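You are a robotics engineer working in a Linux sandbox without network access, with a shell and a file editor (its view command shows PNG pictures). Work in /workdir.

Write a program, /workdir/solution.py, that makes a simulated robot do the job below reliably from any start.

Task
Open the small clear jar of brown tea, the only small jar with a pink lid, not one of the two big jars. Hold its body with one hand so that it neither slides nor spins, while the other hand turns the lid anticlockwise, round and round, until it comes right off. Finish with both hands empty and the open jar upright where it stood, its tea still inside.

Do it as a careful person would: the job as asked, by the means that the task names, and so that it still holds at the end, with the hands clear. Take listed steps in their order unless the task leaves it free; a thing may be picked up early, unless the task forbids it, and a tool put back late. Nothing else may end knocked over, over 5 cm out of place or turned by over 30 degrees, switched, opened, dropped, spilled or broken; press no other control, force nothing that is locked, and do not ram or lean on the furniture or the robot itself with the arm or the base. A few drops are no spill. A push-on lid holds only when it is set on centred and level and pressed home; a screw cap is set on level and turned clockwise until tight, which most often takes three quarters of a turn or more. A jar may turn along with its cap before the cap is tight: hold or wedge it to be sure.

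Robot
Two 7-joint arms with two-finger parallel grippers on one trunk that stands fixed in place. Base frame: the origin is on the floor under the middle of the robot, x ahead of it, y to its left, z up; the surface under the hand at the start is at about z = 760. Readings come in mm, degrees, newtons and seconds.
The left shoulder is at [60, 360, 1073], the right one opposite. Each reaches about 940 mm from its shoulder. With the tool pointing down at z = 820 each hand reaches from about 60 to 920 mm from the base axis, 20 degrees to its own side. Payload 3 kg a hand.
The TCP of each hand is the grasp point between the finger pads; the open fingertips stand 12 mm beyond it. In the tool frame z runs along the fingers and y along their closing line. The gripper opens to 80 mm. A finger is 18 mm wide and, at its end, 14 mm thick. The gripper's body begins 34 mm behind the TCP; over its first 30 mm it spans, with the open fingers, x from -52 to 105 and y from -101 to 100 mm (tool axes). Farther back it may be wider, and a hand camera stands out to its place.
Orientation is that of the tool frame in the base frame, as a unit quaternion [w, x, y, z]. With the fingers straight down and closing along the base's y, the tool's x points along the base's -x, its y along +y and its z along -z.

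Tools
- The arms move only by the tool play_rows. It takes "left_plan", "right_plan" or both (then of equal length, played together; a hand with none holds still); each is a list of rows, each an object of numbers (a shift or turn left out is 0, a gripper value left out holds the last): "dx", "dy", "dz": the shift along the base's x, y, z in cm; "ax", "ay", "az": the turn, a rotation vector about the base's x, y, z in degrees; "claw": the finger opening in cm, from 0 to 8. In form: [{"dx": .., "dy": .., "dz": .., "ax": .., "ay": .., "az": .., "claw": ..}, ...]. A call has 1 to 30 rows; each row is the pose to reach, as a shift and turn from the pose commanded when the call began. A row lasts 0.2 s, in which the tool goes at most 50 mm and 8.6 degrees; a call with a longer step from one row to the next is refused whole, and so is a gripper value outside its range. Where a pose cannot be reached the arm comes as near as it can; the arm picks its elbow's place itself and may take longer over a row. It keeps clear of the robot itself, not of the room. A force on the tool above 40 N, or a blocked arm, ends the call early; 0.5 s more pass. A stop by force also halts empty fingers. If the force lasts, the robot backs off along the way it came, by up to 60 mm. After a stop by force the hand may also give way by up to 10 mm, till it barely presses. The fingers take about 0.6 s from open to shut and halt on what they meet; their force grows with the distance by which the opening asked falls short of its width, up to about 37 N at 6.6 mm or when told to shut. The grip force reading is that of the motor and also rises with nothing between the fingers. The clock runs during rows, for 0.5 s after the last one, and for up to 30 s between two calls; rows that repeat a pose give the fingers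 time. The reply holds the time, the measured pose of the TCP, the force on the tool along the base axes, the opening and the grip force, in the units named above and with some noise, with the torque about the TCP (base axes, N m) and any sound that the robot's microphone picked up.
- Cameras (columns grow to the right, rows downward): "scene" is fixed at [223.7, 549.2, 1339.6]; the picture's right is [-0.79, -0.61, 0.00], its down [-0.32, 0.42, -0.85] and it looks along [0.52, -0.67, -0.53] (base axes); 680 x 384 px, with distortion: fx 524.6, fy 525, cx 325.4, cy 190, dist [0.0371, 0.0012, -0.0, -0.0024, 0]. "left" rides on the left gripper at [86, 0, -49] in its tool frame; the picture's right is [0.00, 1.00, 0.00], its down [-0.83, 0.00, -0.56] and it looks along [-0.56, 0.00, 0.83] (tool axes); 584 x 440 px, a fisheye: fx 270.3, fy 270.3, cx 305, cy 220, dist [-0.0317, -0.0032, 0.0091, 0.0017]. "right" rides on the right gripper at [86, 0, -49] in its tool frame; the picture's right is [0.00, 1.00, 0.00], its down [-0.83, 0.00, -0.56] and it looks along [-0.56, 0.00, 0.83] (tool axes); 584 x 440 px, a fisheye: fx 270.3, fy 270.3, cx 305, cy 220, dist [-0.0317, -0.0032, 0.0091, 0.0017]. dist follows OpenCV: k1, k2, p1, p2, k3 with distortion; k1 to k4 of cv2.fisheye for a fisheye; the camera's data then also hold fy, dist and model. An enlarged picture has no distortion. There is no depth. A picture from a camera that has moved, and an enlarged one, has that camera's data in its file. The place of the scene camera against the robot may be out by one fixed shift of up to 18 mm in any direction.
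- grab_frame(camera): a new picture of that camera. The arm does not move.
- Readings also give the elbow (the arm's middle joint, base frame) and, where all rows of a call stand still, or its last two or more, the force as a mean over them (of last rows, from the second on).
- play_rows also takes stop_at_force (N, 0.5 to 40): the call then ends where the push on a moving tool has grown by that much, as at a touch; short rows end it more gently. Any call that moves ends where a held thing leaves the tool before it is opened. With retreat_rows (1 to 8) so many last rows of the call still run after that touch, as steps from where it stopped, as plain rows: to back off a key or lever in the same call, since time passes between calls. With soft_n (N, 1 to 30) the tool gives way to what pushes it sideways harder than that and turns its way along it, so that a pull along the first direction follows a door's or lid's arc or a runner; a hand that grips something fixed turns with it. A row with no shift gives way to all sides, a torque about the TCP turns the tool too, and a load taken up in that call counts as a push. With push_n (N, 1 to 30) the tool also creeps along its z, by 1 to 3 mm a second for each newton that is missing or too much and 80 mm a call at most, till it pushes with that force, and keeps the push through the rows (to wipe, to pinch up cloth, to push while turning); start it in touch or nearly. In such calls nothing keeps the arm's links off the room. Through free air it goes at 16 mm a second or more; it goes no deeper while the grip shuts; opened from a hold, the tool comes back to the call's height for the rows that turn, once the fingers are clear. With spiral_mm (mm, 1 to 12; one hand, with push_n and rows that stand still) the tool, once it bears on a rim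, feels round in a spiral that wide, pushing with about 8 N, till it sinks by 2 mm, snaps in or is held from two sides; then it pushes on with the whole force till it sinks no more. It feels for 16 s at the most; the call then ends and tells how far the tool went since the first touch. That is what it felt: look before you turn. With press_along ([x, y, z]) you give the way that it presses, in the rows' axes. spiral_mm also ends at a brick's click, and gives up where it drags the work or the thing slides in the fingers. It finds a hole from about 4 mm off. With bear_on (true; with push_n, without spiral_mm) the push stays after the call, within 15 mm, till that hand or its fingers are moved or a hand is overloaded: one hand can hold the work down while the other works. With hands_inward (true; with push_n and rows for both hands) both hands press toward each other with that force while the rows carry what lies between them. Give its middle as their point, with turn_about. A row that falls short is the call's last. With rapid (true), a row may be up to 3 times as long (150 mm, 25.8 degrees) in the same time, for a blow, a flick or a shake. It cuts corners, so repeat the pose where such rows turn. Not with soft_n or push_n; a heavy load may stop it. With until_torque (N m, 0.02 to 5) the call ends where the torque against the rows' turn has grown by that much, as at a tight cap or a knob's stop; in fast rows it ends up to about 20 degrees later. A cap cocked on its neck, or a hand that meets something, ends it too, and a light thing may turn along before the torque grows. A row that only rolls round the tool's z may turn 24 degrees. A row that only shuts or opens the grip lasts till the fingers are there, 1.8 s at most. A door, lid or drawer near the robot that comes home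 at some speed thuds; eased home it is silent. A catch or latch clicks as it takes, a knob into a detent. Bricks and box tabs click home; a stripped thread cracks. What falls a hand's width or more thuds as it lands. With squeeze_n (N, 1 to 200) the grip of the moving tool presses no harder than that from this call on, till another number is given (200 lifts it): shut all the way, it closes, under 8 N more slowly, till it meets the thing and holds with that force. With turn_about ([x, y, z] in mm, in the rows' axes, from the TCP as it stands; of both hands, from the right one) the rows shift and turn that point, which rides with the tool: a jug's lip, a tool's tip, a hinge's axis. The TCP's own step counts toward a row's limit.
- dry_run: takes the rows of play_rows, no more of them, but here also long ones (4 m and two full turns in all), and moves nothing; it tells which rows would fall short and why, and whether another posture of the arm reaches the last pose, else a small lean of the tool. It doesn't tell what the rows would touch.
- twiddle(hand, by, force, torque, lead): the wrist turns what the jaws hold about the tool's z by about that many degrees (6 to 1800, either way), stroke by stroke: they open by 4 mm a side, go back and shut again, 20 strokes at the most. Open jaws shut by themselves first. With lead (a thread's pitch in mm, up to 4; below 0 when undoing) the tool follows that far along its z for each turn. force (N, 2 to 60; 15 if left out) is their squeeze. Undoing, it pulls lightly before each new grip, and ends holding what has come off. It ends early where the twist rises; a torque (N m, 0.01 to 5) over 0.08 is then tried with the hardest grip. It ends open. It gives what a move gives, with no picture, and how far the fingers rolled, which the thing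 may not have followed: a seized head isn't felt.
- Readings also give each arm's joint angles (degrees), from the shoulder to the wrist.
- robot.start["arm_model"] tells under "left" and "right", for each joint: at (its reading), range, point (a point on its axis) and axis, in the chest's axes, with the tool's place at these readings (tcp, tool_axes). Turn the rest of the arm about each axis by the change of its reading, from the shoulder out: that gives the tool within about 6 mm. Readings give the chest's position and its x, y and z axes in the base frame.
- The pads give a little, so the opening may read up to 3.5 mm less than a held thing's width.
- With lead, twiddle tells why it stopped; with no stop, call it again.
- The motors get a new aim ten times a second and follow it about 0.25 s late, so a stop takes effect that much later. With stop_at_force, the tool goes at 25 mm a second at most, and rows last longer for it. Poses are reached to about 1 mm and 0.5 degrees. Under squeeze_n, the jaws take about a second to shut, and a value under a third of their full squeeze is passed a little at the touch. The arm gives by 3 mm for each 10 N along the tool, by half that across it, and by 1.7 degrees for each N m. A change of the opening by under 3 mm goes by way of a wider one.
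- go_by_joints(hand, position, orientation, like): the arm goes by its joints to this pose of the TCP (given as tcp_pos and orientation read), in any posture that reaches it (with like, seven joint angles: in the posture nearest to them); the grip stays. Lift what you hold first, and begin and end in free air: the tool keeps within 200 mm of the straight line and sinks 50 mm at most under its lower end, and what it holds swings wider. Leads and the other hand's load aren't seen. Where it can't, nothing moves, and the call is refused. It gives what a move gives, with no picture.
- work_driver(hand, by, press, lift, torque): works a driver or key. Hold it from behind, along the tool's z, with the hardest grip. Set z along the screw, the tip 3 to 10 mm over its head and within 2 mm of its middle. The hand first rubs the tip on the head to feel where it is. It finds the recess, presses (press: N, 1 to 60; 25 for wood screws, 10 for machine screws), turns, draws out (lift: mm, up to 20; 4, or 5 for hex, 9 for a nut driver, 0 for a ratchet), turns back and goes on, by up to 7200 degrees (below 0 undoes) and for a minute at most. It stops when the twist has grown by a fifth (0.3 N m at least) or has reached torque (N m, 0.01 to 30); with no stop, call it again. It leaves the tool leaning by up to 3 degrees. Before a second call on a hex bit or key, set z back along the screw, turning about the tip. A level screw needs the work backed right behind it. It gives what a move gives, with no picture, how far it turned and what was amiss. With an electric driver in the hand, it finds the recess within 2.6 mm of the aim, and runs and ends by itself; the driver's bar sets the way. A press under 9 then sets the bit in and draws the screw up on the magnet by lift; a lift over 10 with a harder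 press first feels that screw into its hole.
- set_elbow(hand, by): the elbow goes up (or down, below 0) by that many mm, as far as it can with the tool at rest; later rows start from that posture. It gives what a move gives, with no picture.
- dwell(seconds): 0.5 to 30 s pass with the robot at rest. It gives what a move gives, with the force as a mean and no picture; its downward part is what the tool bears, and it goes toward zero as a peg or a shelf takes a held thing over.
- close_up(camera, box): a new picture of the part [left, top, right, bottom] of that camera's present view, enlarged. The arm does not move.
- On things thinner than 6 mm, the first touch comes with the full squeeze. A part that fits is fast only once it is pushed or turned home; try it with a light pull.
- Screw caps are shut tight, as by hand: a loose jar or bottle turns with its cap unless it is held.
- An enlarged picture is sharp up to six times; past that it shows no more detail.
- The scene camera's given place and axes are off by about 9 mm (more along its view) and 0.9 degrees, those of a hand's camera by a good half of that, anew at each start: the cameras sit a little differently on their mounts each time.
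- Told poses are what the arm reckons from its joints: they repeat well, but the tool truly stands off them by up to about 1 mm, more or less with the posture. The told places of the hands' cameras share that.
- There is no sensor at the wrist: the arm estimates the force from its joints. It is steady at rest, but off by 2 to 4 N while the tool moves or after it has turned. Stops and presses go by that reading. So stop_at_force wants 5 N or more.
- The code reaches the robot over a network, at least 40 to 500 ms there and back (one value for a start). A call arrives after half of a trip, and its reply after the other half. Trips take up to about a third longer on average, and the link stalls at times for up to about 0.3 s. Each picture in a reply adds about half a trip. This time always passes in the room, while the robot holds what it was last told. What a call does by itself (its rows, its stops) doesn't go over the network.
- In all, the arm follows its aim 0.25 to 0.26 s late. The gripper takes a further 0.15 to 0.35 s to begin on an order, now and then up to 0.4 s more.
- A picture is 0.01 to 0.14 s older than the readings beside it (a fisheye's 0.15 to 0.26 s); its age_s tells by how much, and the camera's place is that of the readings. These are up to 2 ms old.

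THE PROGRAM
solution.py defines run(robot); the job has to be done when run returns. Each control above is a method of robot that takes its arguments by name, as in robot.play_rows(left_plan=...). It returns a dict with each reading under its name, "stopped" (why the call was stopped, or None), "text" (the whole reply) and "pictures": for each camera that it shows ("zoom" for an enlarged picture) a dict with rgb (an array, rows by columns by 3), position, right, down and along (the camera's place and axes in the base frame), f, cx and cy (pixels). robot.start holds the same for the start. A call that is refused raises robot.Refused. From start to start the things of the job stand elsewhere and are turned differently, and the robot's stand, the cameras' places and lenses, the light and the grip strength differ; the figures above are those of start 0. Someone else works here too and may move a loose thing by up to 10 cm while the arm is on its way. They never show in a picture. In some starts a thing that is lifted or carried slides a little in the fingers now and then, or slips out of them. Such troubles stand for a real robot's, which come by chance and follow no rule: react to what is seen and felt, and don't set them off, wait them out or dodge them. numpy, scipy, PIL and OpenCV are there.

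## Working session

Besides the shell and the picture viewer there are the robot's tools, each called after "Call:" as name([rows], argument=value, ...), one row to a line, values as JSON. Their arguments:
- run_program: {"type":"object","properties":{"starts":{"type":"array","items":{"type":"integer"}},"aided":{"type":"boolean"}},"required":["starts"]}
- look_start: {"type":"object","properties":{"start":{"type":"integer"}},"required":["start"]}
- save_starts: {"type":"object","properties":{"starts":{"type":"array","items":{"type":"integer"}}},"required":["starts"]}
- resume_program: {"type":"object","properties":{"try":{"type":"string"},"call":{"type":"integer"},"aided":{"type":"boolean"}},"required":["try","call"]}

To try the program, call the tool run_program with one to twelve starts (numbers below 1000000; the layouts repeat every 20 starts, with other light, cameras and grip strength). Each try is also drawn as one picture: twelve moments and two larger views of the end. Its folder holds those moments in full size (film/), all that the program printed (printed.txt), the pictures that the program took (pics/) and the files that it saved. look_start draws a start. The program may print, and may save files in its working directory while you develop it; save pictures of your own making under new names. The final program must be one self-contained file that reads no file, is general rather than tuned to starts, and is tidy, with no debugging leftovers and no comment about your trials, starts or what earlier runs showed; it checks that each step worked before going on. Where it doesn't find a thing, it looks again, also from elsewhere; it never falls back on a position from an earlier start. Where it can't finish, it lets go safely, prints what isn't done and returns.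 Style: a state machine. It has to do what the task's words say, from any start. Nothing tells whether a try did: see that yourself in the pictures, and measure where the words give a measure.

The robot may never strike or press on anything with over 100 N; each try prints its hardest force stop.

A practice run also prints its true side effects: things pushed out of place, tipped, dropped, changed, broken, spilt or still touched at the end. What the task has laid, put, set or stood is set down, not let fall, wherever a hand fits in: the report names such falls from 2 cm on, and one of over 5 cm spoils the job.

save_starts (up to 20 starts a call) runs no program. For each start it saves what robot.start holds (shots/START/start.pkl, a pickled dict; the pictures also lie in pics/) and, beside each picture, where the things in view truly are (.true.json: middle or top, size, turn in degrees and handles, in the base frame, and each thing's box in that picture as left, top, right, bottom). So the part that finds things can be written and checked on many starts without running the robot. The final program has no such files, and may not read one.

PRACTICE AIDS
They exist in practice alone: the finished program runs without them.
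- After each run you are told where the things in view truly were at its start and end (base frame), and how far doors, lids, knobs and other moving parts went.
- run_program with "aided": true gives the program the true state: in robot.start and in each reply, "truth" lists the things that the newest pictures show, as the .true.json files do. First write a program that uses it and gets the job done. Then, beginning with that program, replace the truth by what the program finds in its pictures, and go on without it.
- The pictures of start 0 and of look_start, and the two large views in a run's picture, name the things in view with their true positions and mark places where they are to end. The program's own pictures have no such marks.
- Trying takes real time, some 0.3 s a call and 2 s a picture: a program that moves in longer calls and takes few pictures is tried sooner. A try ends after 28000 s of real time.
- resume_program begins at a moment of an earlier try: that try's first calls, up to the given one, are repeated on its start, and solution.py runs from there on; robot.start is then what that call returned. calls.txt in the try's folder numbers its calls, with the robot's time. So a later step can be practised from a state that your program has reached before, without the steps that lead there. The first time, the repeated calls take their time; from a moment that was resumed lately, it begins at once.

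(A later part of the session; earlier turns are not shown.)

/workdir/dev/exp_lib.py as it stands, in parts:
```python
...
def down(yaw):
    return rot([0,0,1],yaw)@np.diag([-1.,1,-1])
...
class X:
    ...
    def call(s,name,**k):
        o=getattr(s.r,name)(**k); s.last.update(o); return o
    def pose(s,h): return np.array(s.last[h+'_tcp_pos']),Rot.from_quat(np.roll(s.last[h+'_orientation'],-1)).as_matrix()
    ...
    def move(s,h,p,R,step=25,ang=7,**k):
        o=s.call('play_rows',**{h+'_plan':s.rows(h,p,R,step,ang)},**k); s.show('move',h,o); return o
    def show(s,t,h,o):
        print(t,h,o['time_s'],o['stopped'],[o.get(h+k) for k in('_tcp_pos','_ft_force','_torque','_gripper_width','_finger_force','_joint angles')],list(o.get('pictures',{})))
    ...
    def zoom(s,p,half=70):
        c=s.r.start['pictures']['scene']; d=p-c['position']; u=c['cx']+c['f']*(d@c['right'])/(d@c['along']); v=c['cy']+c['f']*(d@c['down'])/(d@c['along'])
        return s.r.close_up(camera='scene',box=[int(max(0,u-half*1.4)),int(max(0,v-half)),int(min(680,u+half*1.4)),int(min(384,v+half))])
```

View /workdir/runs/002_start5/film.png

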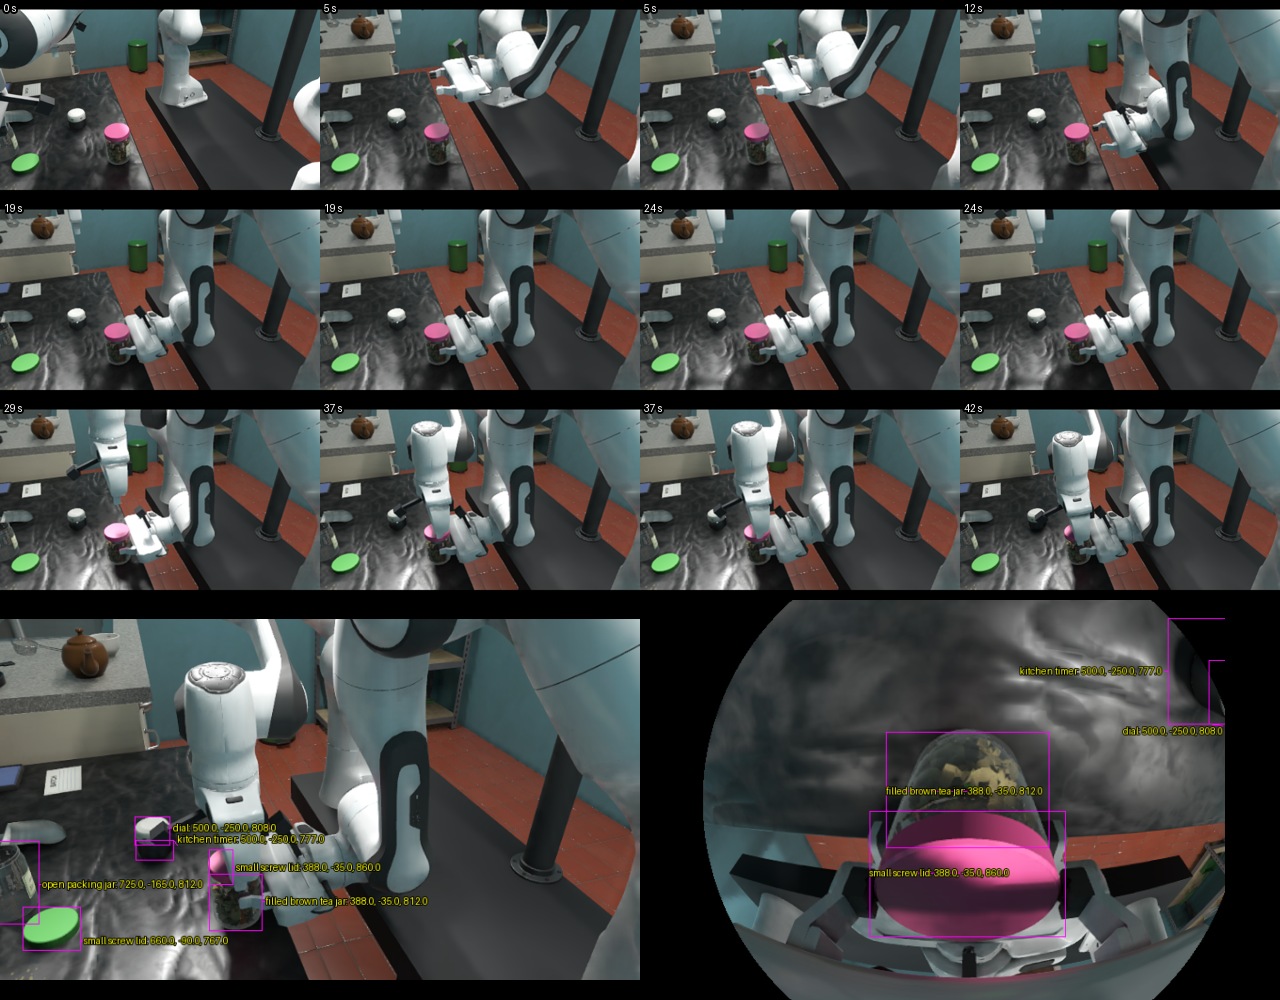

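```bash
cd /workdir/runs/002_start5/pics; cat > /workdir/dev/mont.py <<'E'
import sys,cv2,numpy as np
out,cols,w=sys.argv[1],int(sys.argv[2]),int(sys.argv[3]); ims=[]
for f in sys.argv[4:]:
    i=cv2.imread(f); h=int(w*0.755); s=min(w/i.shape[1],h/i.shape[0]); i=cv2.resize(i,None,fx=s,fy=s,interpolation=cv2.INTER_AREA if s<1 else cv2.INTER_CUBIC)
    c=np.zeros((h,w,3),np.uint8); c[:i.shape[0],:i.shape[1]]=i[:h,:w]; cv2.putText(c,f.replace('pics/','').replace('runs/','')[-34:],(3,14),0,.45,(0,255,255),1); ims.append(c)
while len(ims)%cols: ims.append(ims[0]*0)
cv2.imwrite(out,np.vstack([np.hstack(ims[i:i+cols]) for i in range(0,len(ims),cols)]))
E
python3 /workdir/dev/mont.py /tmp/m.jpg 3 584 007_zoom.png 013_zoom.png 033_zoom.png 008_left.png 010_left.png 034_left.png 017_right.png 031_left.png 035_right.png
```

```text
(no output)
```

View /tmp/m.jpg

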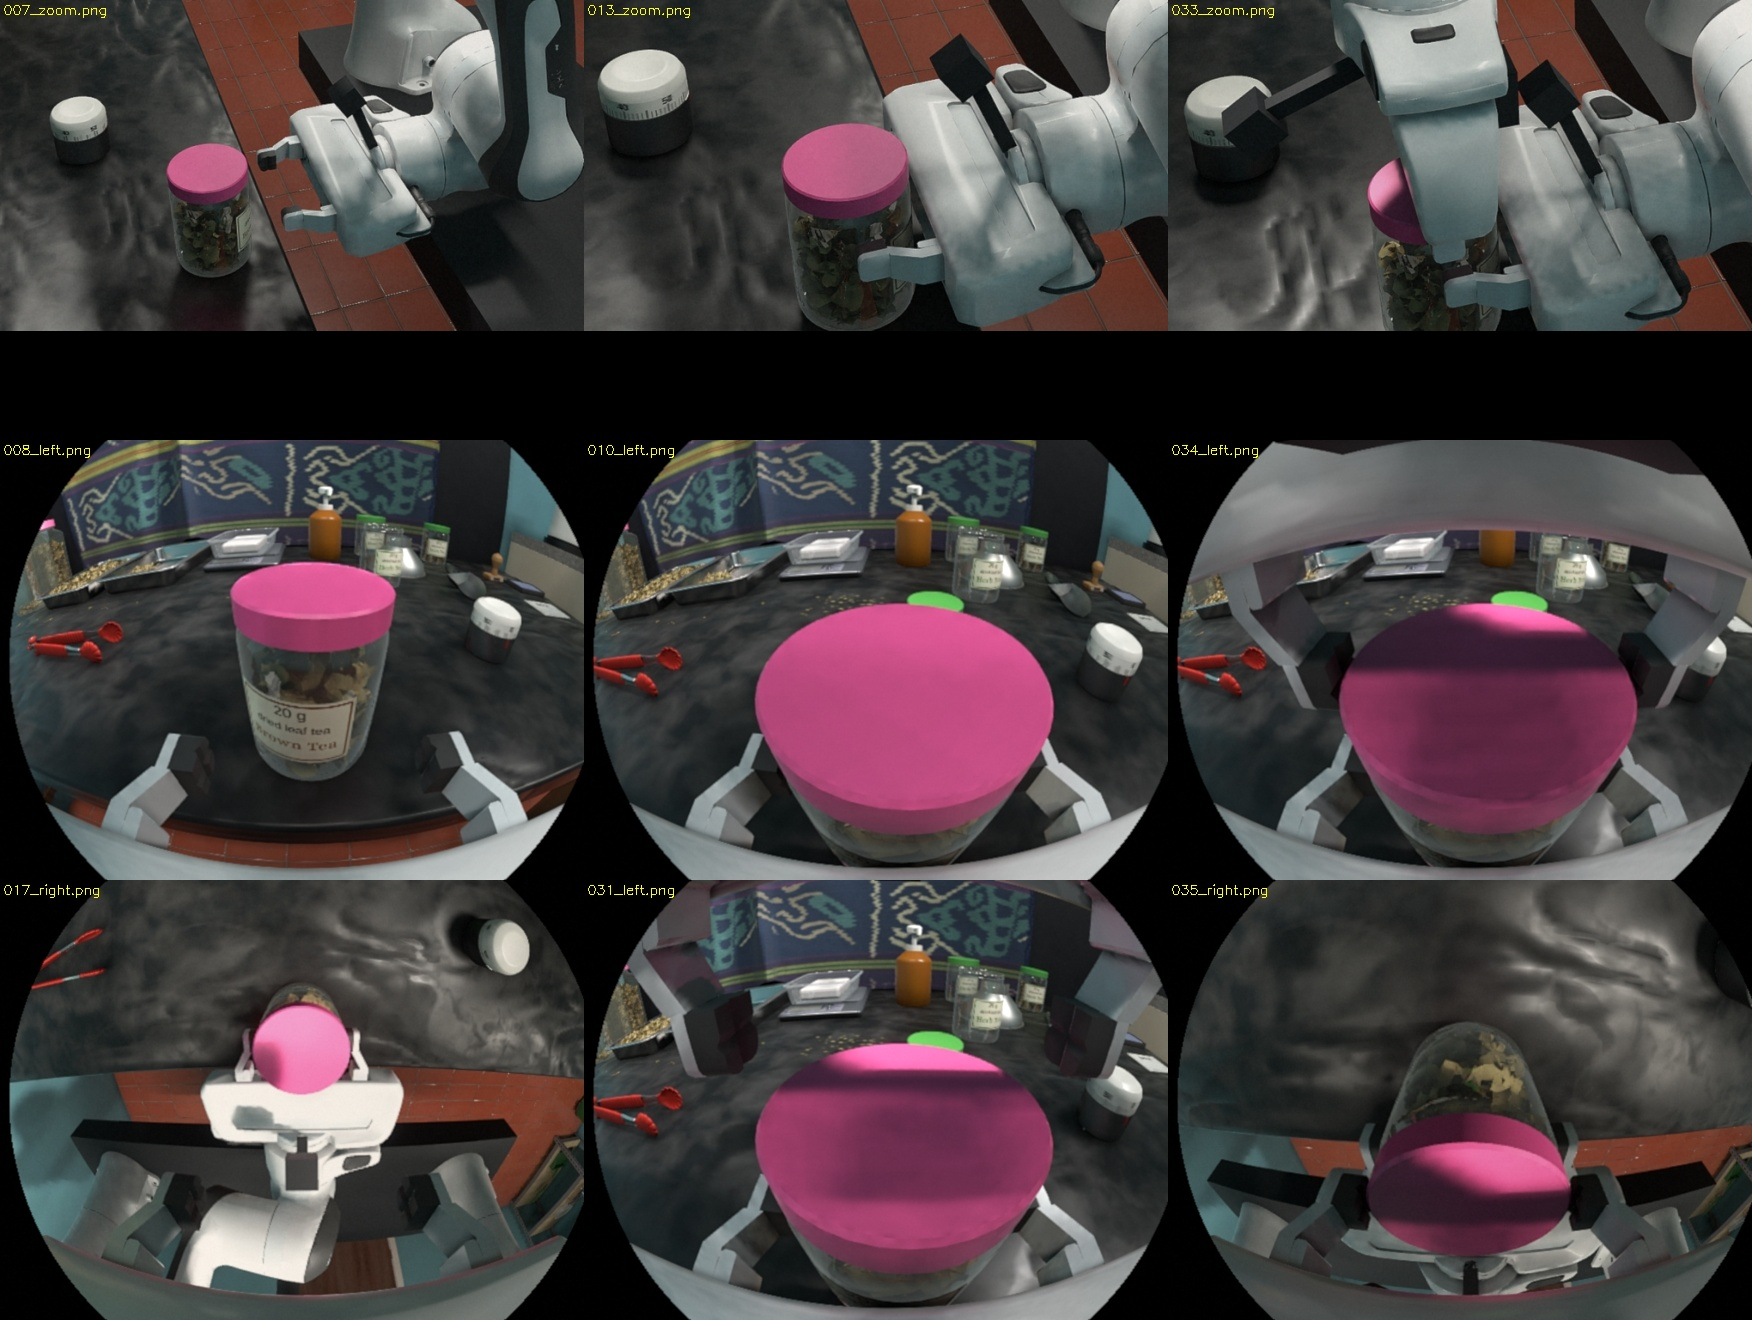

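```bash
cd /workdir/dev; cat > cam.py <<'E'
import numpy as np,cv2
class Cam:
    def __init__(s,p):
        s.p=p; s.o=np.array(p['position'],float); s.A=np.array([p['right'],p['down'],p['along']],float)
        s.K=np.array([[p['f'],0,p['cx']],[0,p.get('fy',p['f']),p['cy']],[0,0,1.]]); s.d=np.array(p.get('dist',np.zeros(5)),float); s.fish=p.get('model')=='fisheye'
    def proj(s,P):
        c=((np.asarray(P,float).reshape(-1,3)-s.o)@s.A.T)[:,None]; z=np.zeros(3)
        return (cv2.fisheye.projectPoints if s.fish else cv2.projectPoints)(c,z,z,s.K,s.d)[0][:,0]
    def rays(s,uv):
        u=(cv2.fisheye.undistortPoints if s.fish else cv2.undistortPoints)(np.asarray(uv,float).reshape(-1,1,2),s.K,s.d)[:,0]
        r=np.c_[u,np.ones(len(u))]@s.A; return r/np.linalg.norm(r,axis=1)[:,None]
E
cat > t2.py <<'E'
from cam import *
import pickle
out=[]
for s,h in((12,'right'),(2,'left'),(4,'right'),(14,'right'),(8,'right'),(6,'right')):
    d=pickle.load(open(f'../shots/{s}/start.pkl','rb')); c=Cam(d['pictures']['scene']); t=np.array(d[h+'_tcp_pos']); R=np.diag([-1,1,-1.])
    im=cv2.resize((255*(d['pictures']['scene']['rgb'][:,:,::-1]/255)**.6).astype(np.uint8),None,fx=4,fy=4,interpolation=cv2.INTER_CUBIC)
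    B=np.array([[x,y,z] for x in(-52,-28) for y in(-21,21) for z in(-45,-87)])
    u=((c.proj(B@R.T+t)+.5)*4).astype(int)
    for i in range(8):
        for b in(1,2,4):
            if not i&b: cv2.line(im,tuple(u[i]),tuple(u[i|b]),(0,255,0),1)
    for y in(-40,40): cv2.circle(im,tuple(((c.proj(R@[0,y,12]+t)[0]+.5)*4).astype(int)),3,(0,0,255),-1)
    m=u.mean(0).astype(int); im=cv2.copyMakeBorder(im,300,300,300,300,0); out.append(im[m[1]+50:m[1]+600,m[0]:m[0]+600])
cv2.imwrite('/tmp/m.jpg',np.vstack([np.hstack(out[:3]),np.hstack(out[3:])]))
E
python3 t2.py
```

```text
(no output)
```

View /tmp/m.jpg

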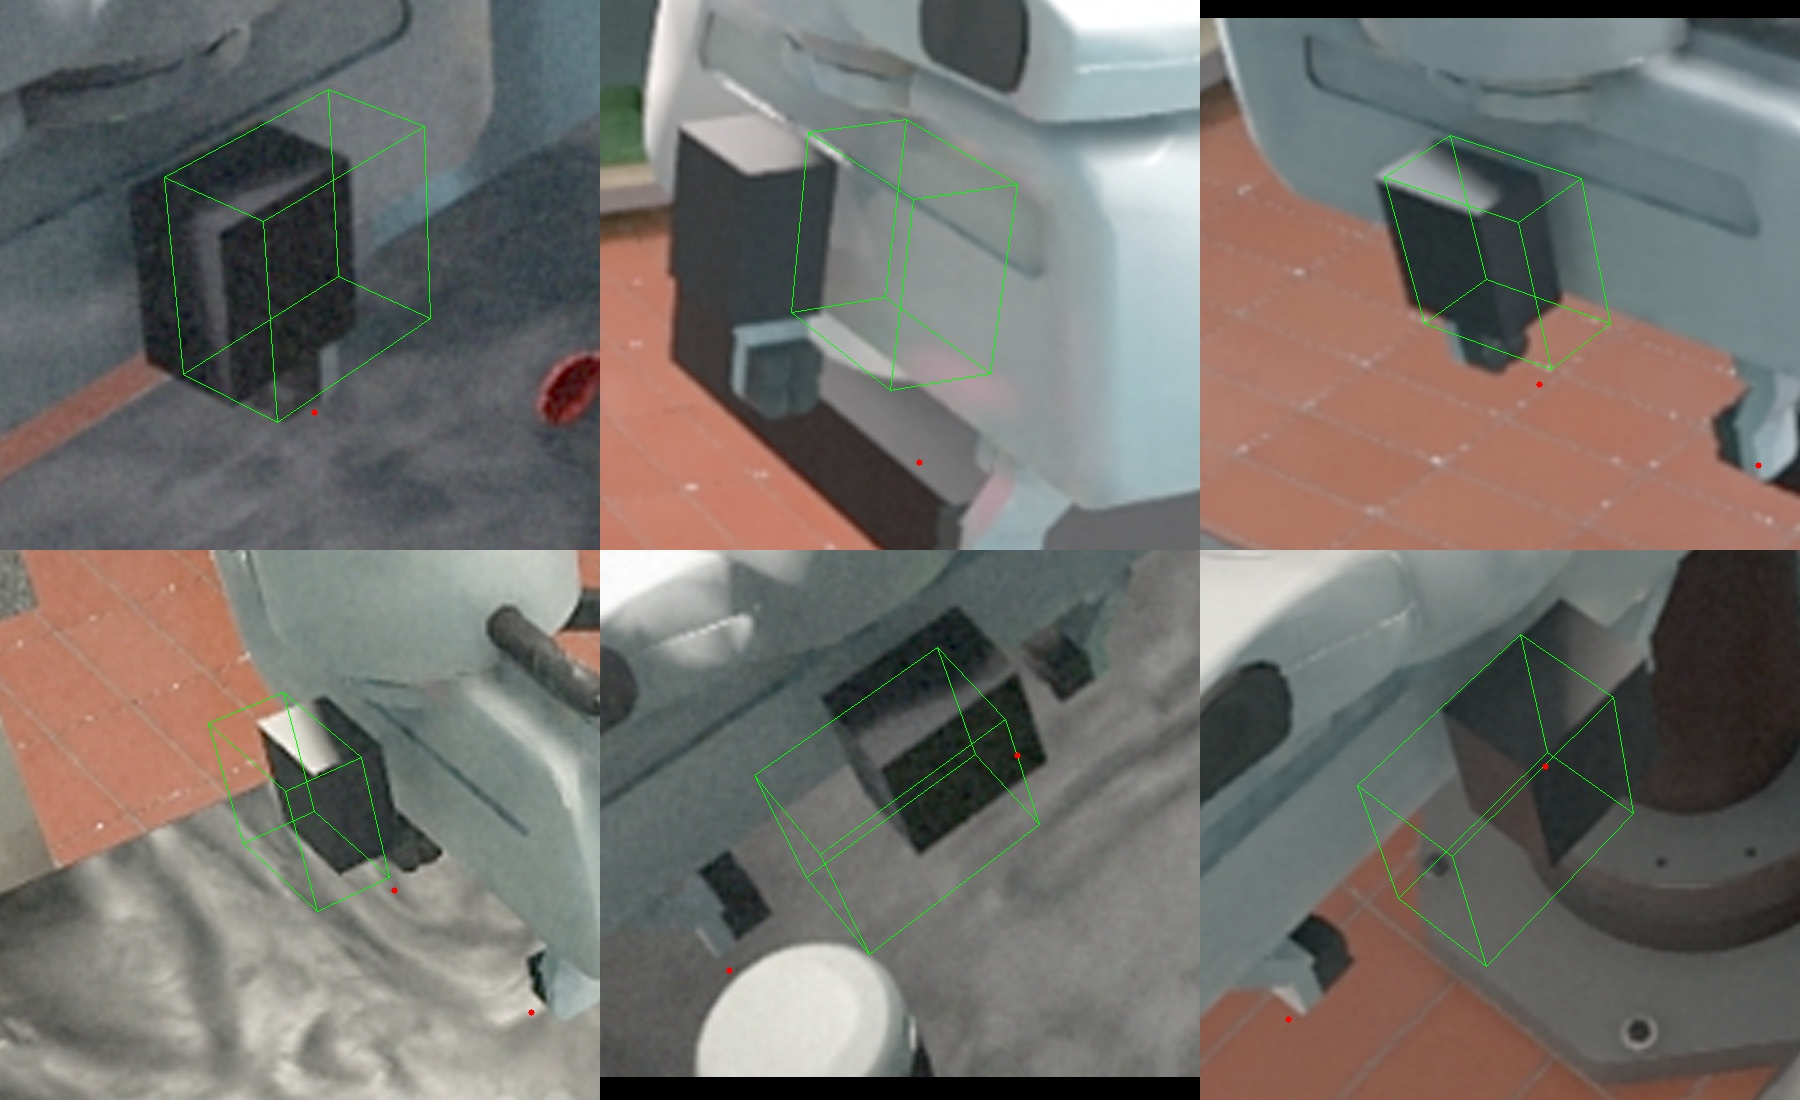

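```bash
cd /workdir/dev; cat > e2.py <<'E'
def run(robot):
    x=X(robot); print(list(robot.start))
    jar=np.array([388,-35.])
    for sgn in(1,-1):
        for a in (10,20,30,35,40,45,50,55,60):
            o=x.move('right',np.r_[jar,866],down(180+sgn*a),ang=3,stop_at_force=6); x.show('  L%d'%a,'left',o)
            if o['stopped'] or np.linalg.norm(o['left_ft_force'])>6: print(o['text'][:300]); break
        print(o['text'][:200], x.pose('right')[1][:,0]*100)
        x.zoom(np.r_[jar,900],50)
        x.move('right',np.r_[jar,866],down(180))
E
cat kin.py exp_lib.py e2.py | sed "s/c=s.r.start\['pictures'\]\['scene'\]/c=s.r.grab_frame(camera='scene')['pictures']['scene']/" > ../solution.py
```

```text
(no output)
```

Call:
resume_program(try="002_start5", call=26, aided=true)

```text
start 5: the program ran to its end; ended at 72 s after 24 calls; force stops 0; side effects: pack is still touched; picture: runs/003_start5/film.png
truly, at the start (base frame, mm): filled brown tea jar middle [388.0, -35.0, 812.0], turned -106.0 degrees; dial middle [500.0, -250.0, 808.0], turned to 0.0 degrees (shut 0.0, open 355.0); kitchen timer middle [500.0, -250.0, 777.0], turned -90.0 degrees; scale tare button middle [821.0, 86.0, 777.0], slid to -0.0 (shut 0.0, open 2.0); tongs middle [511.0, 305.0, 775.0], turned -90.0 degrees; small screw lid middle [388.0, -35.0, 860.0], turned -106.0 degrees; open packing jar middle [725.0, -165.0, 812.0], turned -75.0 degrees; small screw lid middle [660.0, -90.0, 767.0], turned -90.0 degrees; tea scoop middle [745.0, -350.0, 777.0], turned -8.0 degrees; syrup pump middle [903.0, -80.0, 924.0], slid to -0.0 (shut 0.0, open 13.0); filter bag pack middle [931.0, 112.0, 797.0]; weighing tub middle [933.0, 112.0, 803.0], turned -92.0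 degrees; stalk tray middle [866.0, 315.0, 782.0], turned -90.0 degrees; kitchen scale middle [909.0, 100.0, 770.0], turned -90.0 degrees; wide funnel middle [840.0, -235.0, 798.0], turned -90.0 degrees; syrup bottle middle [920.0, -80.0, 826.0], turned -90.0 degrees
truly, at the end (base frame, mm): filled brown tea jar middle [388.0, -35.0, 812.0], turned -106.0 degrees; small screw lid middle [388.0, -35.0, 860.0], turned -106.0 degrees; dial middle [500.0, -250.0, 808.0], turned to 0.0 degrees (shut 0.0, open 355.0); kitchen timer middle [500.0, -250.0, 777.0], turned -90.0 degrees; small screw lid middle [660.0, -90.0, 767.0], turned -90.0 degrees; open packing jar middle [725.0, -165.0, 812.0], turned -75.0 degrees; tongs middle [511.0, 305.0, 775.0], turned -90.0 degrees
truly, parts that move: dial turns from 0 (shut) to 355 (open) degrees: 0 at the start, 0 to 0 on the way, 0 at the end; scale tare button slides from 0 (shut) to 2 (open) mm: -0 at the start, -0 to -0 on the way, -0 at the end; syrup pump slides from 0 (shut) to 13 (open) mm: -0 at the start, -0 to -0 on the way, -0 at the end
[53.4, 38.5, 18.9, 134.7, -113.0, 97.6, -12.0]] []
move right 61.2 None [[387.5, -36.1, 865.5], [-0.1, -0.2, -0.8], [0.06, 0.11, 0.22], 80.0, 0.1, [145.7, -33.5, -105.7, 141.1, -52.7, 42.2, -68.6]] []
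  L30 left 61.2 None [[380.6, -35.1, 824.9], [1.7, -0.3, 2.0], [-0.16, 0.17, -0.33], 73.1, 39.8, [53.4, 38.5, 18.9, 134.7, -113.0, 97.6, -12.0]] []
move right 62.4 None [[387.7, -34.0, 865.7], [1.7, -0.7, 1.4], [0.04, 0.08, -0.19], 80.0, 0.1, [146.2, -32.8, -106.2, 141.2, -52.1, 41.2, -64.3]] []
  L35 left 62.4 None [[380.7, -35.2, 824.9], [1.9, 0.1, 2.2], [-0.1, 0.31, -0.27], 73.1, 39.7, [53.4, 38.5, 18.9, 134.7, -113.0, 97.6, -12.1]] []
move right 63.6 None [[388.6, -35.2, 866.4], [-0.5, -0.4, 0.2], [-0.01, 0.01, -0.2], 80.0, 0.0, [146.5, -32.1, -106.4, 141.0, -50.4, 41.3, -60.0]] []
  L40 left 63.6 None [[380.7, -35.1, 824.9], [2.0, -0.6, 2.7], [0.04, 0.48, -0.16], 73.1, 39.6, [53.4, 38.5, 18.9, 134.7, -113.0, 97.6, -12.0]] []
move right 64.9 None [[388.1, -35.7, 866.2], [0.4, -0.2, -0.2], [0.05, -0.04, 0.2], 80.0, 0.1, [146.5, -31.2, -106.7, 141.5, -49.8, 40.0, -55.8]] []
  L45 left 64.9 None [[380.7, -35.1, 824.9], [2.1, -0.3, 2.8], [-0.09, 0.53, -0.17], 73.1, 40.1, [53.4, 38.5, 18.9, 134.7, -113.0, 97.6, -12.1]] []
move right 66.1 None [[387.8, -34.6, 866.1], [-1.3, 0.3, 0.4], [-0.1, -0.17, -0.31], 80.0, 0.1, [147.5, -30.0, -107.3, 141.5, -49.0, 39.7, -51.0]] []
  L50 left 66.1 None [[380.7, -35.1, 824.9], [2.2, -0.2, 3.3], [-0.26, 0.35, -0.01], 73.1, 40.2, [53.4, 38.5, 18.9, 134.7, -113.0, 97.6, -12.1]] []
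move right 67.3 None [[387.9, -34.2, 865.5], [1.0, -1.2, -0.6], [0.37, 0.02, -0.05], 80.0, 0.0, [147.9, -29.7, -107.9, 141.4, -47.7, 39.3, -47.0]] []
  L55 left 67.3 None [[380.7, -35.0, 824.9], [2.2, 0.1, 3.3], [-0.05, 0.36, -0.2], 73.1, 40.2, [53.4, 38.5, 18.9, 134.7, -113.0, 97.6, -12.0]] []
move right 68.5 None [[388.1, -35.9, 865.9], [-0.2, 0.5, 0.5], [-0.19, 0.17, -0.06], 80.0, 0.0, [148.2, -28.4, -108.2, 141.8, -46.8, 38.5, -42.1]] []
  L60 left 68.5 None [[380.8, -35.1, 824.9], [2.9, -0.1, 3.6], [-0.03, 0.41, -0.11], 73.1, 39.6, [53.4, 38.5, 18.9, 134.7, -113.0, 97.6, -12.0]] []
time_s: 68.5
left_tcp_pos: [380.8, -35.1, 824.9]
left_orientation: [-0.001, 0.707, 0.001, 0.707]
left_ft_force: [2.9, -0.1, 3.6]
left_torque: [-0.03, 0.41, -0.11]
left_gripper_width: 73.1
left_finger_ [ 49.6 -86.8   0.2]
move right 72.1 None [[387.6, -34.5, 866.6], [-1.5, 0.7, -0.2], [-0.2, 0.01, 0.07], 80.0, 0.0, [143.2, -39.5, -102.9, 140.4, -58.6, 46.5, -95.5]] []
```

```bash
cd /workdir/runs/003_start5; head -c 900 printed.txt; grep "^move" printed.txt | head -12; ls pics; python3 /workdir/dev/mont.py /tmp/m.jpg 2 800 pics/*zoom.png
```

```text
['stopped', 'text', 'time_s', 'left_tcp_pos', 'left_orientation', 'left_ft_force', 'left_torque', 'left_gripper_width', 'left_finger_force', 'left_joint angles', 'left_elbow', 'right_tcp_pos', 'right_orientation', 'right_ft_force', 'right_torque', 'right_gripper_width', 'right_finger_force', 'right_joint angles', 'right_elbow', "right joints allow a turn about the tool's z of", 'chest position', 'chest axes', 'truth', 'pictures', 'arm_model']
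move right 42.0 None [[387.8, -35.0, 866.2], [0.6, 0.5, -2.2], [0.08, 0.22, -0.21], 80.0, 0.2, [142.8, -41.0, -102.6, 140.2, -59.4, 47.6, -105.2]] []
  L10 left 42.0 None [[380.7, -35.0, 824.9], [0.6, -0.8, 2.4], [-0.1, 0.14, -0.09], 73.1, 40.7, [53.4, 38.5, 18.9, 134.7, -113.0, 97.6, -12.0]] []
move right 43.6 None [[388.5, -35.0, 866.2], [-1.4, -0.4, 1.7], [-0.15, -0.28, 0.18], 80.0, 0.1, [142.4, -42.5, -102.1, 140.0, -61.2, 48.8, -113.6]] []
  L2move right 42.0 None [[387.8, -35.0, 866.2], [0.6, 0.5, -2.2], [0.08, 0.22, -0.21], 80.0, 0.2, [142.8, -41.0, -102.6, 140.2, -59.4, 47.6, -105.2]] []
move right 43.6 None [[388.5, -35.0, 866.2], [-1.4, -0.4, 1.7], [-0.15, -0.28, 0.18], 80.0, 0.1, [142.4, -42.5, -102.1, 140.0, -61.2, 48.8, -113.6]] []
move right 45.3 None [[388.4, -35.3, 866.4], [1.1, -0.1, -2.5], [0.24, 0.12, -0.21], 80.0, 0.1, [142.1, -44.1, -101.4, 139.7, -62.3, 50.6, -123.0]] []
move right 46.5 None [[387.4, -35.1, 865.6], [-1.3, -0.2, 1.6], [-0.15, 0.01, 0.19], 80.0, 0.0, [142.0, -44.9, -101.3, 139.7, -63.2, 51.2, -127.7]] []
move right 47.8 None [[388.7, -34.4, 865.7], [1.7, 1.9, 0.7], [-0.43, 0.03, -0.05], 80.0, 0.0, [141.9, -45.8, -101.1, 139.4, -63.7, 51.8, -132.4]] []
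move right 49.0 None [[387.9, -35.1, 865.8], [0.3, 1.1, -1.0], [-0.07, 0.04, -0.06], 80.0, 0.1, [141.6, -46.5, -100.7, 139.6, -64.4, 52.4, -137.0]] []
move right 50.2 None [[387.8, -35.0, 866.4], [-0.9, -1.1, -0.6], [0.27, -0.04, 0.19], 80.0, 0.0, [141.0, -47.5, -100.3, 139.6, -64.8, 52.8, -141.7]] []
move right 51.4 None [[388.1, -35.1, 865.6], [0.5, 0.7, 1.0], [-0.09, -0.1, -0.14], 80.0, 0.1, [141.2, -48.3, -100.2, 139.3, -65.2, 53.8, -147.0]] []
move right 52.7 None [[387.9, -34.9, 865.8], [-1.1, -0.6, 0.4], [0.12, 0.04, -0.27], 80.0, 0.0, [141.1, -48.6, -100.0, 139.3, -66.2, 54.4, -151.1]] []
move right 56.4 None [[388.4, -34.8, 867.1], [0.2, -0.6, -1.3], [0.11, 0.08, -0.11], 80.0, 0.0, [143.1, -39.3, -103.0, 140.5, -58.5, 46.2, -94.7]] []
move right 58.0 None [[387.1, -35.6, 865.9], [-0.6, -1.2, 0.6], [0.05, 0.16, -0.16], 80.0, 0.1, [144.1, -37.2, -104.0, 140.6, -56.0, 44.9, -87.1]] []
move right 59.6 None [[388.7, -34.4, 866.1], [-0.3, -0.9, -0.9], [0.06, -0.3, 0.04], 80.0, 0.0, [145.1, -35.6, -105.0, 140.5, -54.1, 43.8, -77.7]] []
045_scene.json
045_scene.png
046_zoom.json
046_zoom.png
059_scene.json
059_scene.png
060_zoom.json
060_zoom.png
```

View /tmp/m.jpg

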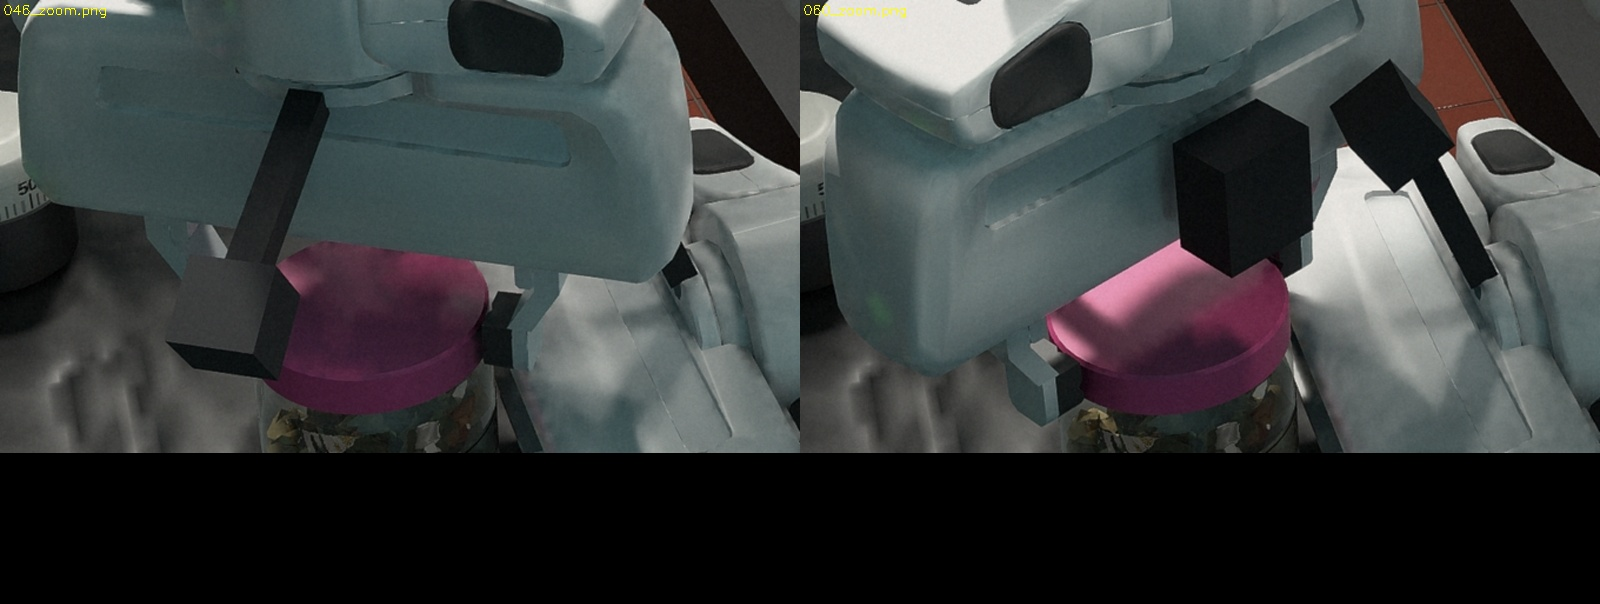

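```bash
cd /workdir/dev; cat > e3.py <<'E'
def run(robot):
    x=X(robot)
    jar=np.array([388,-35.])
    def tr():
        o=robot.grab_frame(camera='left')
        print('   TRUTH',[(t['name'][:6],t['centre'],t['yaw'],t['tilt'],t['foot_top_z']) for t in o['truth'] if abs(t['centre'][0]-388)<30 and 'yaw' in t])
    x.move('right',np.r_[jar,866],down(150))
    for i in range(16):
        o=x.call('play_rows',right_plan=[{'claw':0}]); x.show('%d shut'%i,'right',o); x.show('   ','left',o)
        o=x.call('play_rows',right_plan=[{'az':a,'dz':0.05*a/60} for a in range(5,61,5)]); x.show('turn','right',o); x.show('   ','left',o)
        if 'sound' in o['text'] : print(o['text'])
        o=x.call('play_rows',right_plan=[{'dz':.1},{'dz':.2},{'dz':.3},{'dz':.3},{'dz':.3},{'dz':.3}]); x.show('pull','right',o); x.show('   ','left',o)
        print([ (k,v) for k,v in o.items() if 'mean' in k or 'sound' in k or 'hear' in k])
        tr()
        o=x.call('play_rows',right_plan=[{'dz':-.15},{'dz':-.3}])
        o=x.call('play_rows',right_plan=[{'claw':8}]+[{'az':-a} for a in range(10,61,10)]); x.show('back','right',o)
E
cat kin.py exp_lib.py e3.py > ../solution.py
```

```text
(no output)
```

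Call:
resume_program(try="002_start5", call=26, aided=true)

```text
start 5: the program ran to its end; ended at 226 s after 97 calls; force stops 0; side effects: pack is still touched; picture: runs/004_start5/film.png
truly, at the start (base frame, mm): filled brown tea jar middle [388.0, -35.0, 812.0], turned -106.0 degrees; dial middle [500.0, -250.0, 808.0], turned to 0.0 degrees (shut 0.0, open 355.0); kitchen timer middle [500.0, -250.0, 777.0], turned -90.0 degrees; scale tare button middle [821.0, 86.0, 777.0], slid to -0.0 (shut 0.0, open 2.0); tongs middle [511.0, 305.0, 775.0], turned -90.0 degrees; small screw lid middle [388.0, -35.0, 860.0], turned -106.0 degrees; open packing jar middle [725.0, -165.0, 812.0], turned -75.0 degrees; small screw lid middle [660.0, -90.0, 767.0], turned -90.0 degrees; tea scoop middle [745.0, -350.0, 777.0], turned -8.0 degrees; syrup pump middle [903.0, -80.0, 924.0], slid to -0.0 (shut 0.0, open 13.0); filter bag pack middle [931.0, 112.0, 797.0]; weighing tub middle [933.0, 112.0, 803.0], turned -92.0 degrees; stalk tray middle [866.0, 315.0, 782.0], turned -90.0 degrees; kitchen scale middle [909.0, 100.0, 770.0], turned -90.0 degrees; wide funnel middle [840.0, -235.0, 798.0], turned -90.0 degrees; syrup bottle middle [920.0, -80.0, 826.0], turned -90.0 degrees
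truly, at the end (base frame, mm): filled brown tea jar middle [388.0, -35.0, 813.0], turned -106.0 degrees; small screw lid middle [388.0, -36.0, 864.0], turned 134.0 degrees; dial middle [500.0, -250.0, 808.0], turned to 0.0 degrees (shut 0.0, open 355.0); kitchen timer middle [500.0, -250.0, 777.0], turned -90.0 degrees; small screw lid middle [660.0, -90.0, 767.0], turned -90.0 degrees; open packing jar middle [725.0, -165.0, 812.0], turned -75.0 degrees; tongs middle [511.0, 305.0, 775.0], turned -90.0 degrees
truly, parts that move: dial turns from 0 (shut) to 355 (open) degrees: 0 at the start, 0 to 0 on the way, 0 at the end; scale tare button slides from 0 (shut) to 2 (open) mm: -0 at the start, -0 to -0 on the way, -0 at the end; syrup pump slides from 0 (shut) to 13 (open) mm: -0 at the start, -0 to -0 on the way, -0 at the end
, -35.3, 873.4], [-0.8, -1.6, 0.9], [0.03, -0.03, -0.15], 72.5, 39.8, [143.2, -35.3, -102.8, 140.9, -53.4, 44.3, -68.6]] []
    left 204.8 None [[380.7, -34.9, 824.8], [2.4, 1.0, 1.0], [-0.18, 0.2, -0.15], 73.1, 40.0, [53.4, 38.5, 18.9, 134.7, -113.0, 97.6, -12.0]] []
turn right 208.0 None [[387.9, -35.1, 873.9], [-0.2, -0.3, 0.5], [-0.12, -0.08, -0.13], 72.5, 40.2, [140.4, -46.1, -99.2, 139.7, -63.1, 52.7, -122.9]] []
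    left 208.0 None [[380.6, -35.0, 824.8], [2.4, -0.3, 1.0], [-0.07, 0.25, -0.29], 73.1, 39.9, [53.4, 38.5, 18.9, 134.7, -113.0, 97.6, -12.1]] []
pull right 210.0 None [[388.1, -35.1, 876.9], [-0.8, 0.0, -0.9], [0.1, 0.0, -0.29], 72.5, 40.5, [140.0, -46.0, -98.6, 139.8, -62.7, 53.0, -123.0]] []
    left 210.0 None [[380.6, -35.0, 824.8], [2.4, 0.3, 1.5], [-0.12, 0.21, -0.37], 73.1, 40.6, [53.4, 38.5, 18.9, 134.7, -113.0, 97.6, -12.0]] []
[('left_mean force', [2.45, 0.22, 1.3]), ('right_mean force', [-0.66, 0.11, -0.94])]
   TRUTH [('filled', [388.0, -35.0, 813.0], -106.0, 1, [760.0, 866.0]), ('small ', [388.0, -36.0, 867.0], 75.0, 1, [859.0, 875.0])]
back right 214.3 None [[388.3, -35.2, 873.7], [0.6, -0.4, 0.2], [0.21, 0.17, -0.14], 80.0, 0.0, [143.1, -35.7, -102.6, 140.8, -53.9, 44.6, -67.9]] []
15 shut right 216.3 None [[388.1, -35.4, 873.7], [0.9, 0.7, -0.6], [0.05, 0.4, -0.18], 72.9, 40.3, [143.0, -35.7, -102.6, 140.8, -53.9, 44.7, -68.2]] []
    left 216.3 None [[380.7, -34.9, 824.8], [2.3, 0.8, 0.3], [-0.28, -0.04, -0.12], 73.1, 39.7, [53.4, 38.5, 18.9, 134.7, -113.0, 97.6, -12.0]] []
turn right 219.5 None [[387.8, -35.1, 874.2], [0.9, 0.4, -1.2], [-0.1, 0.21, -0.12], 72.9, 39.7, [140.4, -45.8, -99.2, 139.8, -62.9, 52.5, -122.8]] []
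    left 219.5 None [[380.6, -35.0, 824.8], [1.6, -1.2, 0.8], [-0.16, 0.21, -0.15], 73.1, 40.4, [53.4, 38.5, 18.9, 134.7, -113.0, 97.6, -12.1]] []
pull right 221.5 None [[387.9, -35.0, 877.0], [0.8, 0.0, -0.4], [-0.11, 0.23, -0.11], 72.9, 40.0, [140.0, -45.7, -98.6, 139.8, -62.5, 52.8, -123.0]] []
    left 221.5 None [[380.6, -35.0, 824.8], [1.9, -0.8, 1.3], [-0.21, 0.18, -0.05], 73.1, 39.6, [53.4, 38.5, 18.9, 134.7, -113.0, 97.6, -12.0]] []
[('left_mean force', [1.81, -0.8, 1.34]), ('right_mean force', [0.58, 0.08, -0.6])]
   TRUTH [('filled', [388.0, -35.0, 813.0], -106.0, 1, [760.0, 866.0]), ('small ', [388.0, -36.0, 867.0], 134.0, 1, [859.0, 875.0])]
back right 225.7 None [[388.5, -35.2, 874.1], [-0.5, -0.3, -0.2], [0.25, -0.06, -0.28], 80.0, 0.0, [143.1, -35.3, -102.6, 140.8, -53.6, 44.5, -68.2]] []
```

```bash
cd /workdir/runs/004_start5; sed -E 's/, \[[-0-9., ]{38,}\]\] \[\]//' printed.txt | head -20;  sed -E 's/, \[[-0-9., ]{38,}\]\] \[\]//' printed.txt | grep -E "^pull|mean|TRUTH" | head -36|cut -c1-170; ls pics/*.png | head -20; python3 /workdir/dev/mont.py /tmp/m.jpg 3 584 $(ls pics/*left.png | sed -n '2p;3p;5p;7p;9p;16p')
```

```text
move right 42.2 None [[388.1, -35.3, 866.0], [0.3, -0.5, -1.1], [0.06, 0.27, -0.06], 80.0, 0.2
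0 shut right 44.1 None [[388.0, -35.2, 866.0], [0.4, -0.9, -0.8], [0.12, 0.23, 0.01], 72.9, 39.9
    left 44.1 None [[380.7, -35.1, 824.9], [1.4, -0.8, 1.6], [0.0, 0.24, 0.01], 73.1, 40.3
turn right 47.3 None [[388.1, -34.3, 866.9], [1.3, 1.9, -0.2], [-0.07, 0.27, -0.27], 72.9, 39.4
    left 47.3 None [[380.6, -35.3, 824.9], [2.2, -1.3, 3.0], [0.08, 0.4, -0.21], 73.1, 39.3
pull right 49.3 None [[388.1, -34.6, 868.2], [1.1, 0.7, -4.6], [0.03, 0.12, -0.15], 72.9, 39.7
    left 49.3 None [[380.5, -35.6, 826.2], [0.7, -1.2, 6.4], [0.1, 0.3, -0.3], 73.1, 39.6
[('left_mean force', [0.77, -1.29, 6.33]), ('right_mean force', [0.88, 0.8, -4.54])]
   TRUTH [('filled', [388.0, -36.0, 814.0], -106.0, 0, [761.0, 867.0]), ('small ', [388.0, -36.0, 862.0], -47.0, 0, [855.0, 870.0])]
back right 53.6 None [[387.9, -35.7, 866.9], [-0.7, 0.1, -1.5], [-0.09, 0.12, -0.12], 80.0, 0.0
1 shut right 55.6 None [[388.1, -35.5, 867.0], [0.0, 0.2, -1.3], [-0.14, 0.22, -0.1], 73.1, 39.7
    left 55.6 None [[380.6, -35.0, 824.7], [1.3, 0.3, 2.6], [-0.03, 0.44, -0.35], 73.1, 39.9
turn right 58.8 None [[388.1, -34.8, 868.0], [0.5, 3.4, 0.0], [-0.05, 0.11, -0.27], 73.1, 39.7
    left 58.8 None [[380.4, -35.5, 824.8], [0.9, -3.0, 3.1], [0.02, 0.32, -0.34], 73.1, 39.0
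pull right 60.8 None [[388.3, -34.3, 869.0], [1.1, 0.9, -4.0], [0.1, 0.02, 0.04], 73.1, 39.9
    left 60.8 None [[380.8, -35.3, 826.0], [0.7, -0.8, 5.9], [-0.12, 0.28, -0.41], 73.1, 39.7
[('left_mean force', [0.73, -1.01, 5.87]), ('right_mean force', [1.08, 1.31, -3.91])]
   TRUTH [('filled', [388.0, -35.0, 814.0], -106.0, 0, [761.0, 866.0]), ('small ', [388.0, -35.0, 863.0], 14.0, 0, [856.0, 870.0])]
back right 65.0 None [[387.9, -35.6, 867.2], [-0.1, -0.6, -0.1], [0.11, -0.02, 0.2], 80.0, 0.0
2 shut right 67.3 None [[388.0, -35.2, 867.4], [0.7, 0.3, -0.5], [0.04, 0.07, 0.12], 72.9, 39.6
pull right 49.3 None [[388.1, -34.6, 868.2], [1.1, 0.7, -4.6], [0.03, 0.12, -0.15], 72.9, 39.7
[('left_mean force', [0.77, -1.29, 6.33]), ('right_mean force', [0.88, 0.8, -4.54])]
   TRUTH [('filled', [388.0, -36.0, 814.0], -106.0, 0, [761.0, 867.0]), ('small ', [388.0, -36.0, 862.0], -47.0, 0, [855.0, 870.0])]
pull right 60.8 None [[388.3, -34.3, 869.0], [1.1, 0.9, -4.0], [0.1, 0.02, 0.04], 73.1, 39.9
[('left_mean force', [0.73, -1.01, 5.87]), ('right_mean force', [1.08, 1.31, -3.91])]
   TRUTH [('filled', [388.0, -35.0, 814.0], -106.0, 0, [761.0, 866.0]), ('small ', [388.0, -35.0, 863.0], 14.0, 0, [856.0, 870.0])]
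pull right 72.5 None [[388.1, -34.4, 869.2], [0.1, 0.7, -4.1], [0.08, 0.1, -0.18], 72.9, 39.3
[('left_mean force', [0.74, -0.31, 5.77]), ('right_mean force', [-0.24, 0.84, -4.15])]
   TRUTH [('filled', [388.0, -35.0, 814.0], -106.0, 0, [761.0, 866.0]), ('small ', [388.0, -35.0, 863.0], 74.0, 0, [856.0, 871.0])]
pull right 84.1 None [[388.0, -34.3, 869.8], [-0.1, 0.7, -3.4], [0.09, -0.06, -0.2], 72.9, 39.5
[('left_mean force', [1.45, -1.52, 4.72]), ('right_mean force', [-0.06, 0.74, -3.19])]
   TRUTH [('filled', [388.0, -36.0, 814.0], -106.0, 0, [761.0, 866.0]), ('small ', [388.0, -36.0, 864.0], 134.0, 0, [857.0, 871.0])]
pull right 95.7 None [[388.1, -34.9, 871.9], [0.6, 1.4, -1.3], [-0.12, 0.06, 0.01], 72.9, 39.6
[('left_mean force', [2.18, -0.44, 0.99]), ('right_mean force', [0.38, 1.21, -1.16])]
   TRUTH [('filled', [388.0, -35.0, 812.0], -106.0, 0, [760.0, 865.0]), ('small ', [388.0, -36.0, 867.0], -166.0, 0, [860.0, 874.0])]
pull right 107.2 None [[387.9, -35.1, 872.1], [0.3, 0.9, -1.5], [0.0, 0.01, -0.15], 72.7, 40.1
[('left_mean force', [0.12, 0.74, 2.48]), ('right_mean force', [0.36, 0.89, -1.3])]
   TRUTH [('filled', [388.0, -35.0, 813.0], -106.0, 0, [760.0, 865.0]), ('small ', [387.0, -36.0, 867.0], -106.0, 0, [860.0, 874.0])]
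pull right 118.5 None [[388.1, -34.9, 873.3], [-0.8, -0.5, -0.6], [-0.13, 0.11, -0.08], 72.9, 40.4
[('left_mean force', [0.42, 2.65, 2.69]), ('right_mean force', [-0.94, -0.35, 0.11])]
   TRUTH [('filled', [388.0, -35.0, 813.0], -106.0, 0, [760.0, 866.0]), ('small ', [388.0, -36.0, 867.0], -46.0, 0, [860.0, 875.0])]
pull right 130.0 None [[387.8, -34.9, 872.8], [-1.4, -0.4, -0.6], [-0.12, -0.1, -0.12], 72.9, 39.5
[('left_mean force', [2.56, 2.76, 0.73]), ('right_mean force', [-1.28, -0.12, -0.44])]
   TRUTH [('filled', [388.0, -35.0, 813.0], -106.0, 1, [760.0, 866.0]), ('small ', [388.0, -36.0, 867.0], 13.0, 1, [859.0, 874.0])]
pull right 141.5 None [[387.8, -35.4, 873.6], [-1.1, 0.3, 0.3], [0.08, -0.09, -0.21], 72.9, 39.8
[('left_mean force', [1.6, 1.66, 0.47]), ('right_mean force', [-1.2, 0.55, 0.01])]
   TRUTH [('filled', [388.0, -35.0, 813.0], -106.0, 0, [760.0, 866.0]), ('small ', [387.0, -37.0, 867.0], 73.0, 1, [859.0, 874.0])]
pull right 153.1 None [[387.8, -34.9, 874.1], [0.3, -1.2, -0.5], [0.02, 0.08, -0.23], 72.9, 39.8
[('left_mean force', [3.0, -0.19, 1.62]), ('right_mean force', [0.25, -0.88, -0.57])]
   TRUTH [('filled', [388.0, -35.0, 813.0], -106.0, 1, [760.0, 866.0]), ('small ', [388.0, -36.0, 867.0], 134.0, 1, [859.0, 875.0])]
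pull right 164.5 None [[388.5, -34.9, 874.9], [-1.0, 0.0, -0.3], [0.0, 0.11, -0.09], 72.9, 39.8
[('left_mean force', [3.14, 0.42, 0.02]), ('right_mean force', [-1.08, 0.09, -0.3])]
   TRUTH [('filled', [388.0, -35.0, 813.0], -106.0, 1, [760.0, 866.0]), ('small ', [388.0, -36.0, 867.0], -166.0, 1, [859.0, 875.0])]
pull right 175.9 None [[387.8, -34.6, 875.4], [-1.1, 0.2, -0.4], [-0.06, -0.1, -0.18], 72.5, 39.4
[('left_mean force', [3.94, -0.77, 0.66]), ('right_mean force', [-1.39, 0.23, -0.51])]
   TRUTH [('filled', [388.0, -35.0, 813.0], -106.0, 1, [760.0, 866.0]), ('small ', [388.0, -36.0, 867.0], -106.0, 1, [860.0, 875.0])]
pics/041_left.png
pics/049_left.png
pics/057_left.png
pics/065_left.png
pics/073_left.png
pics/080_left.png
pics/088_left.png
pics/096_left.png
pics/103_left.png
pics/110_left.png
pics/118_left.png
pics/125_left.png
pics/132_left.png
pics/139_left.png
pics/146_left.png
pics/153_left.png
```

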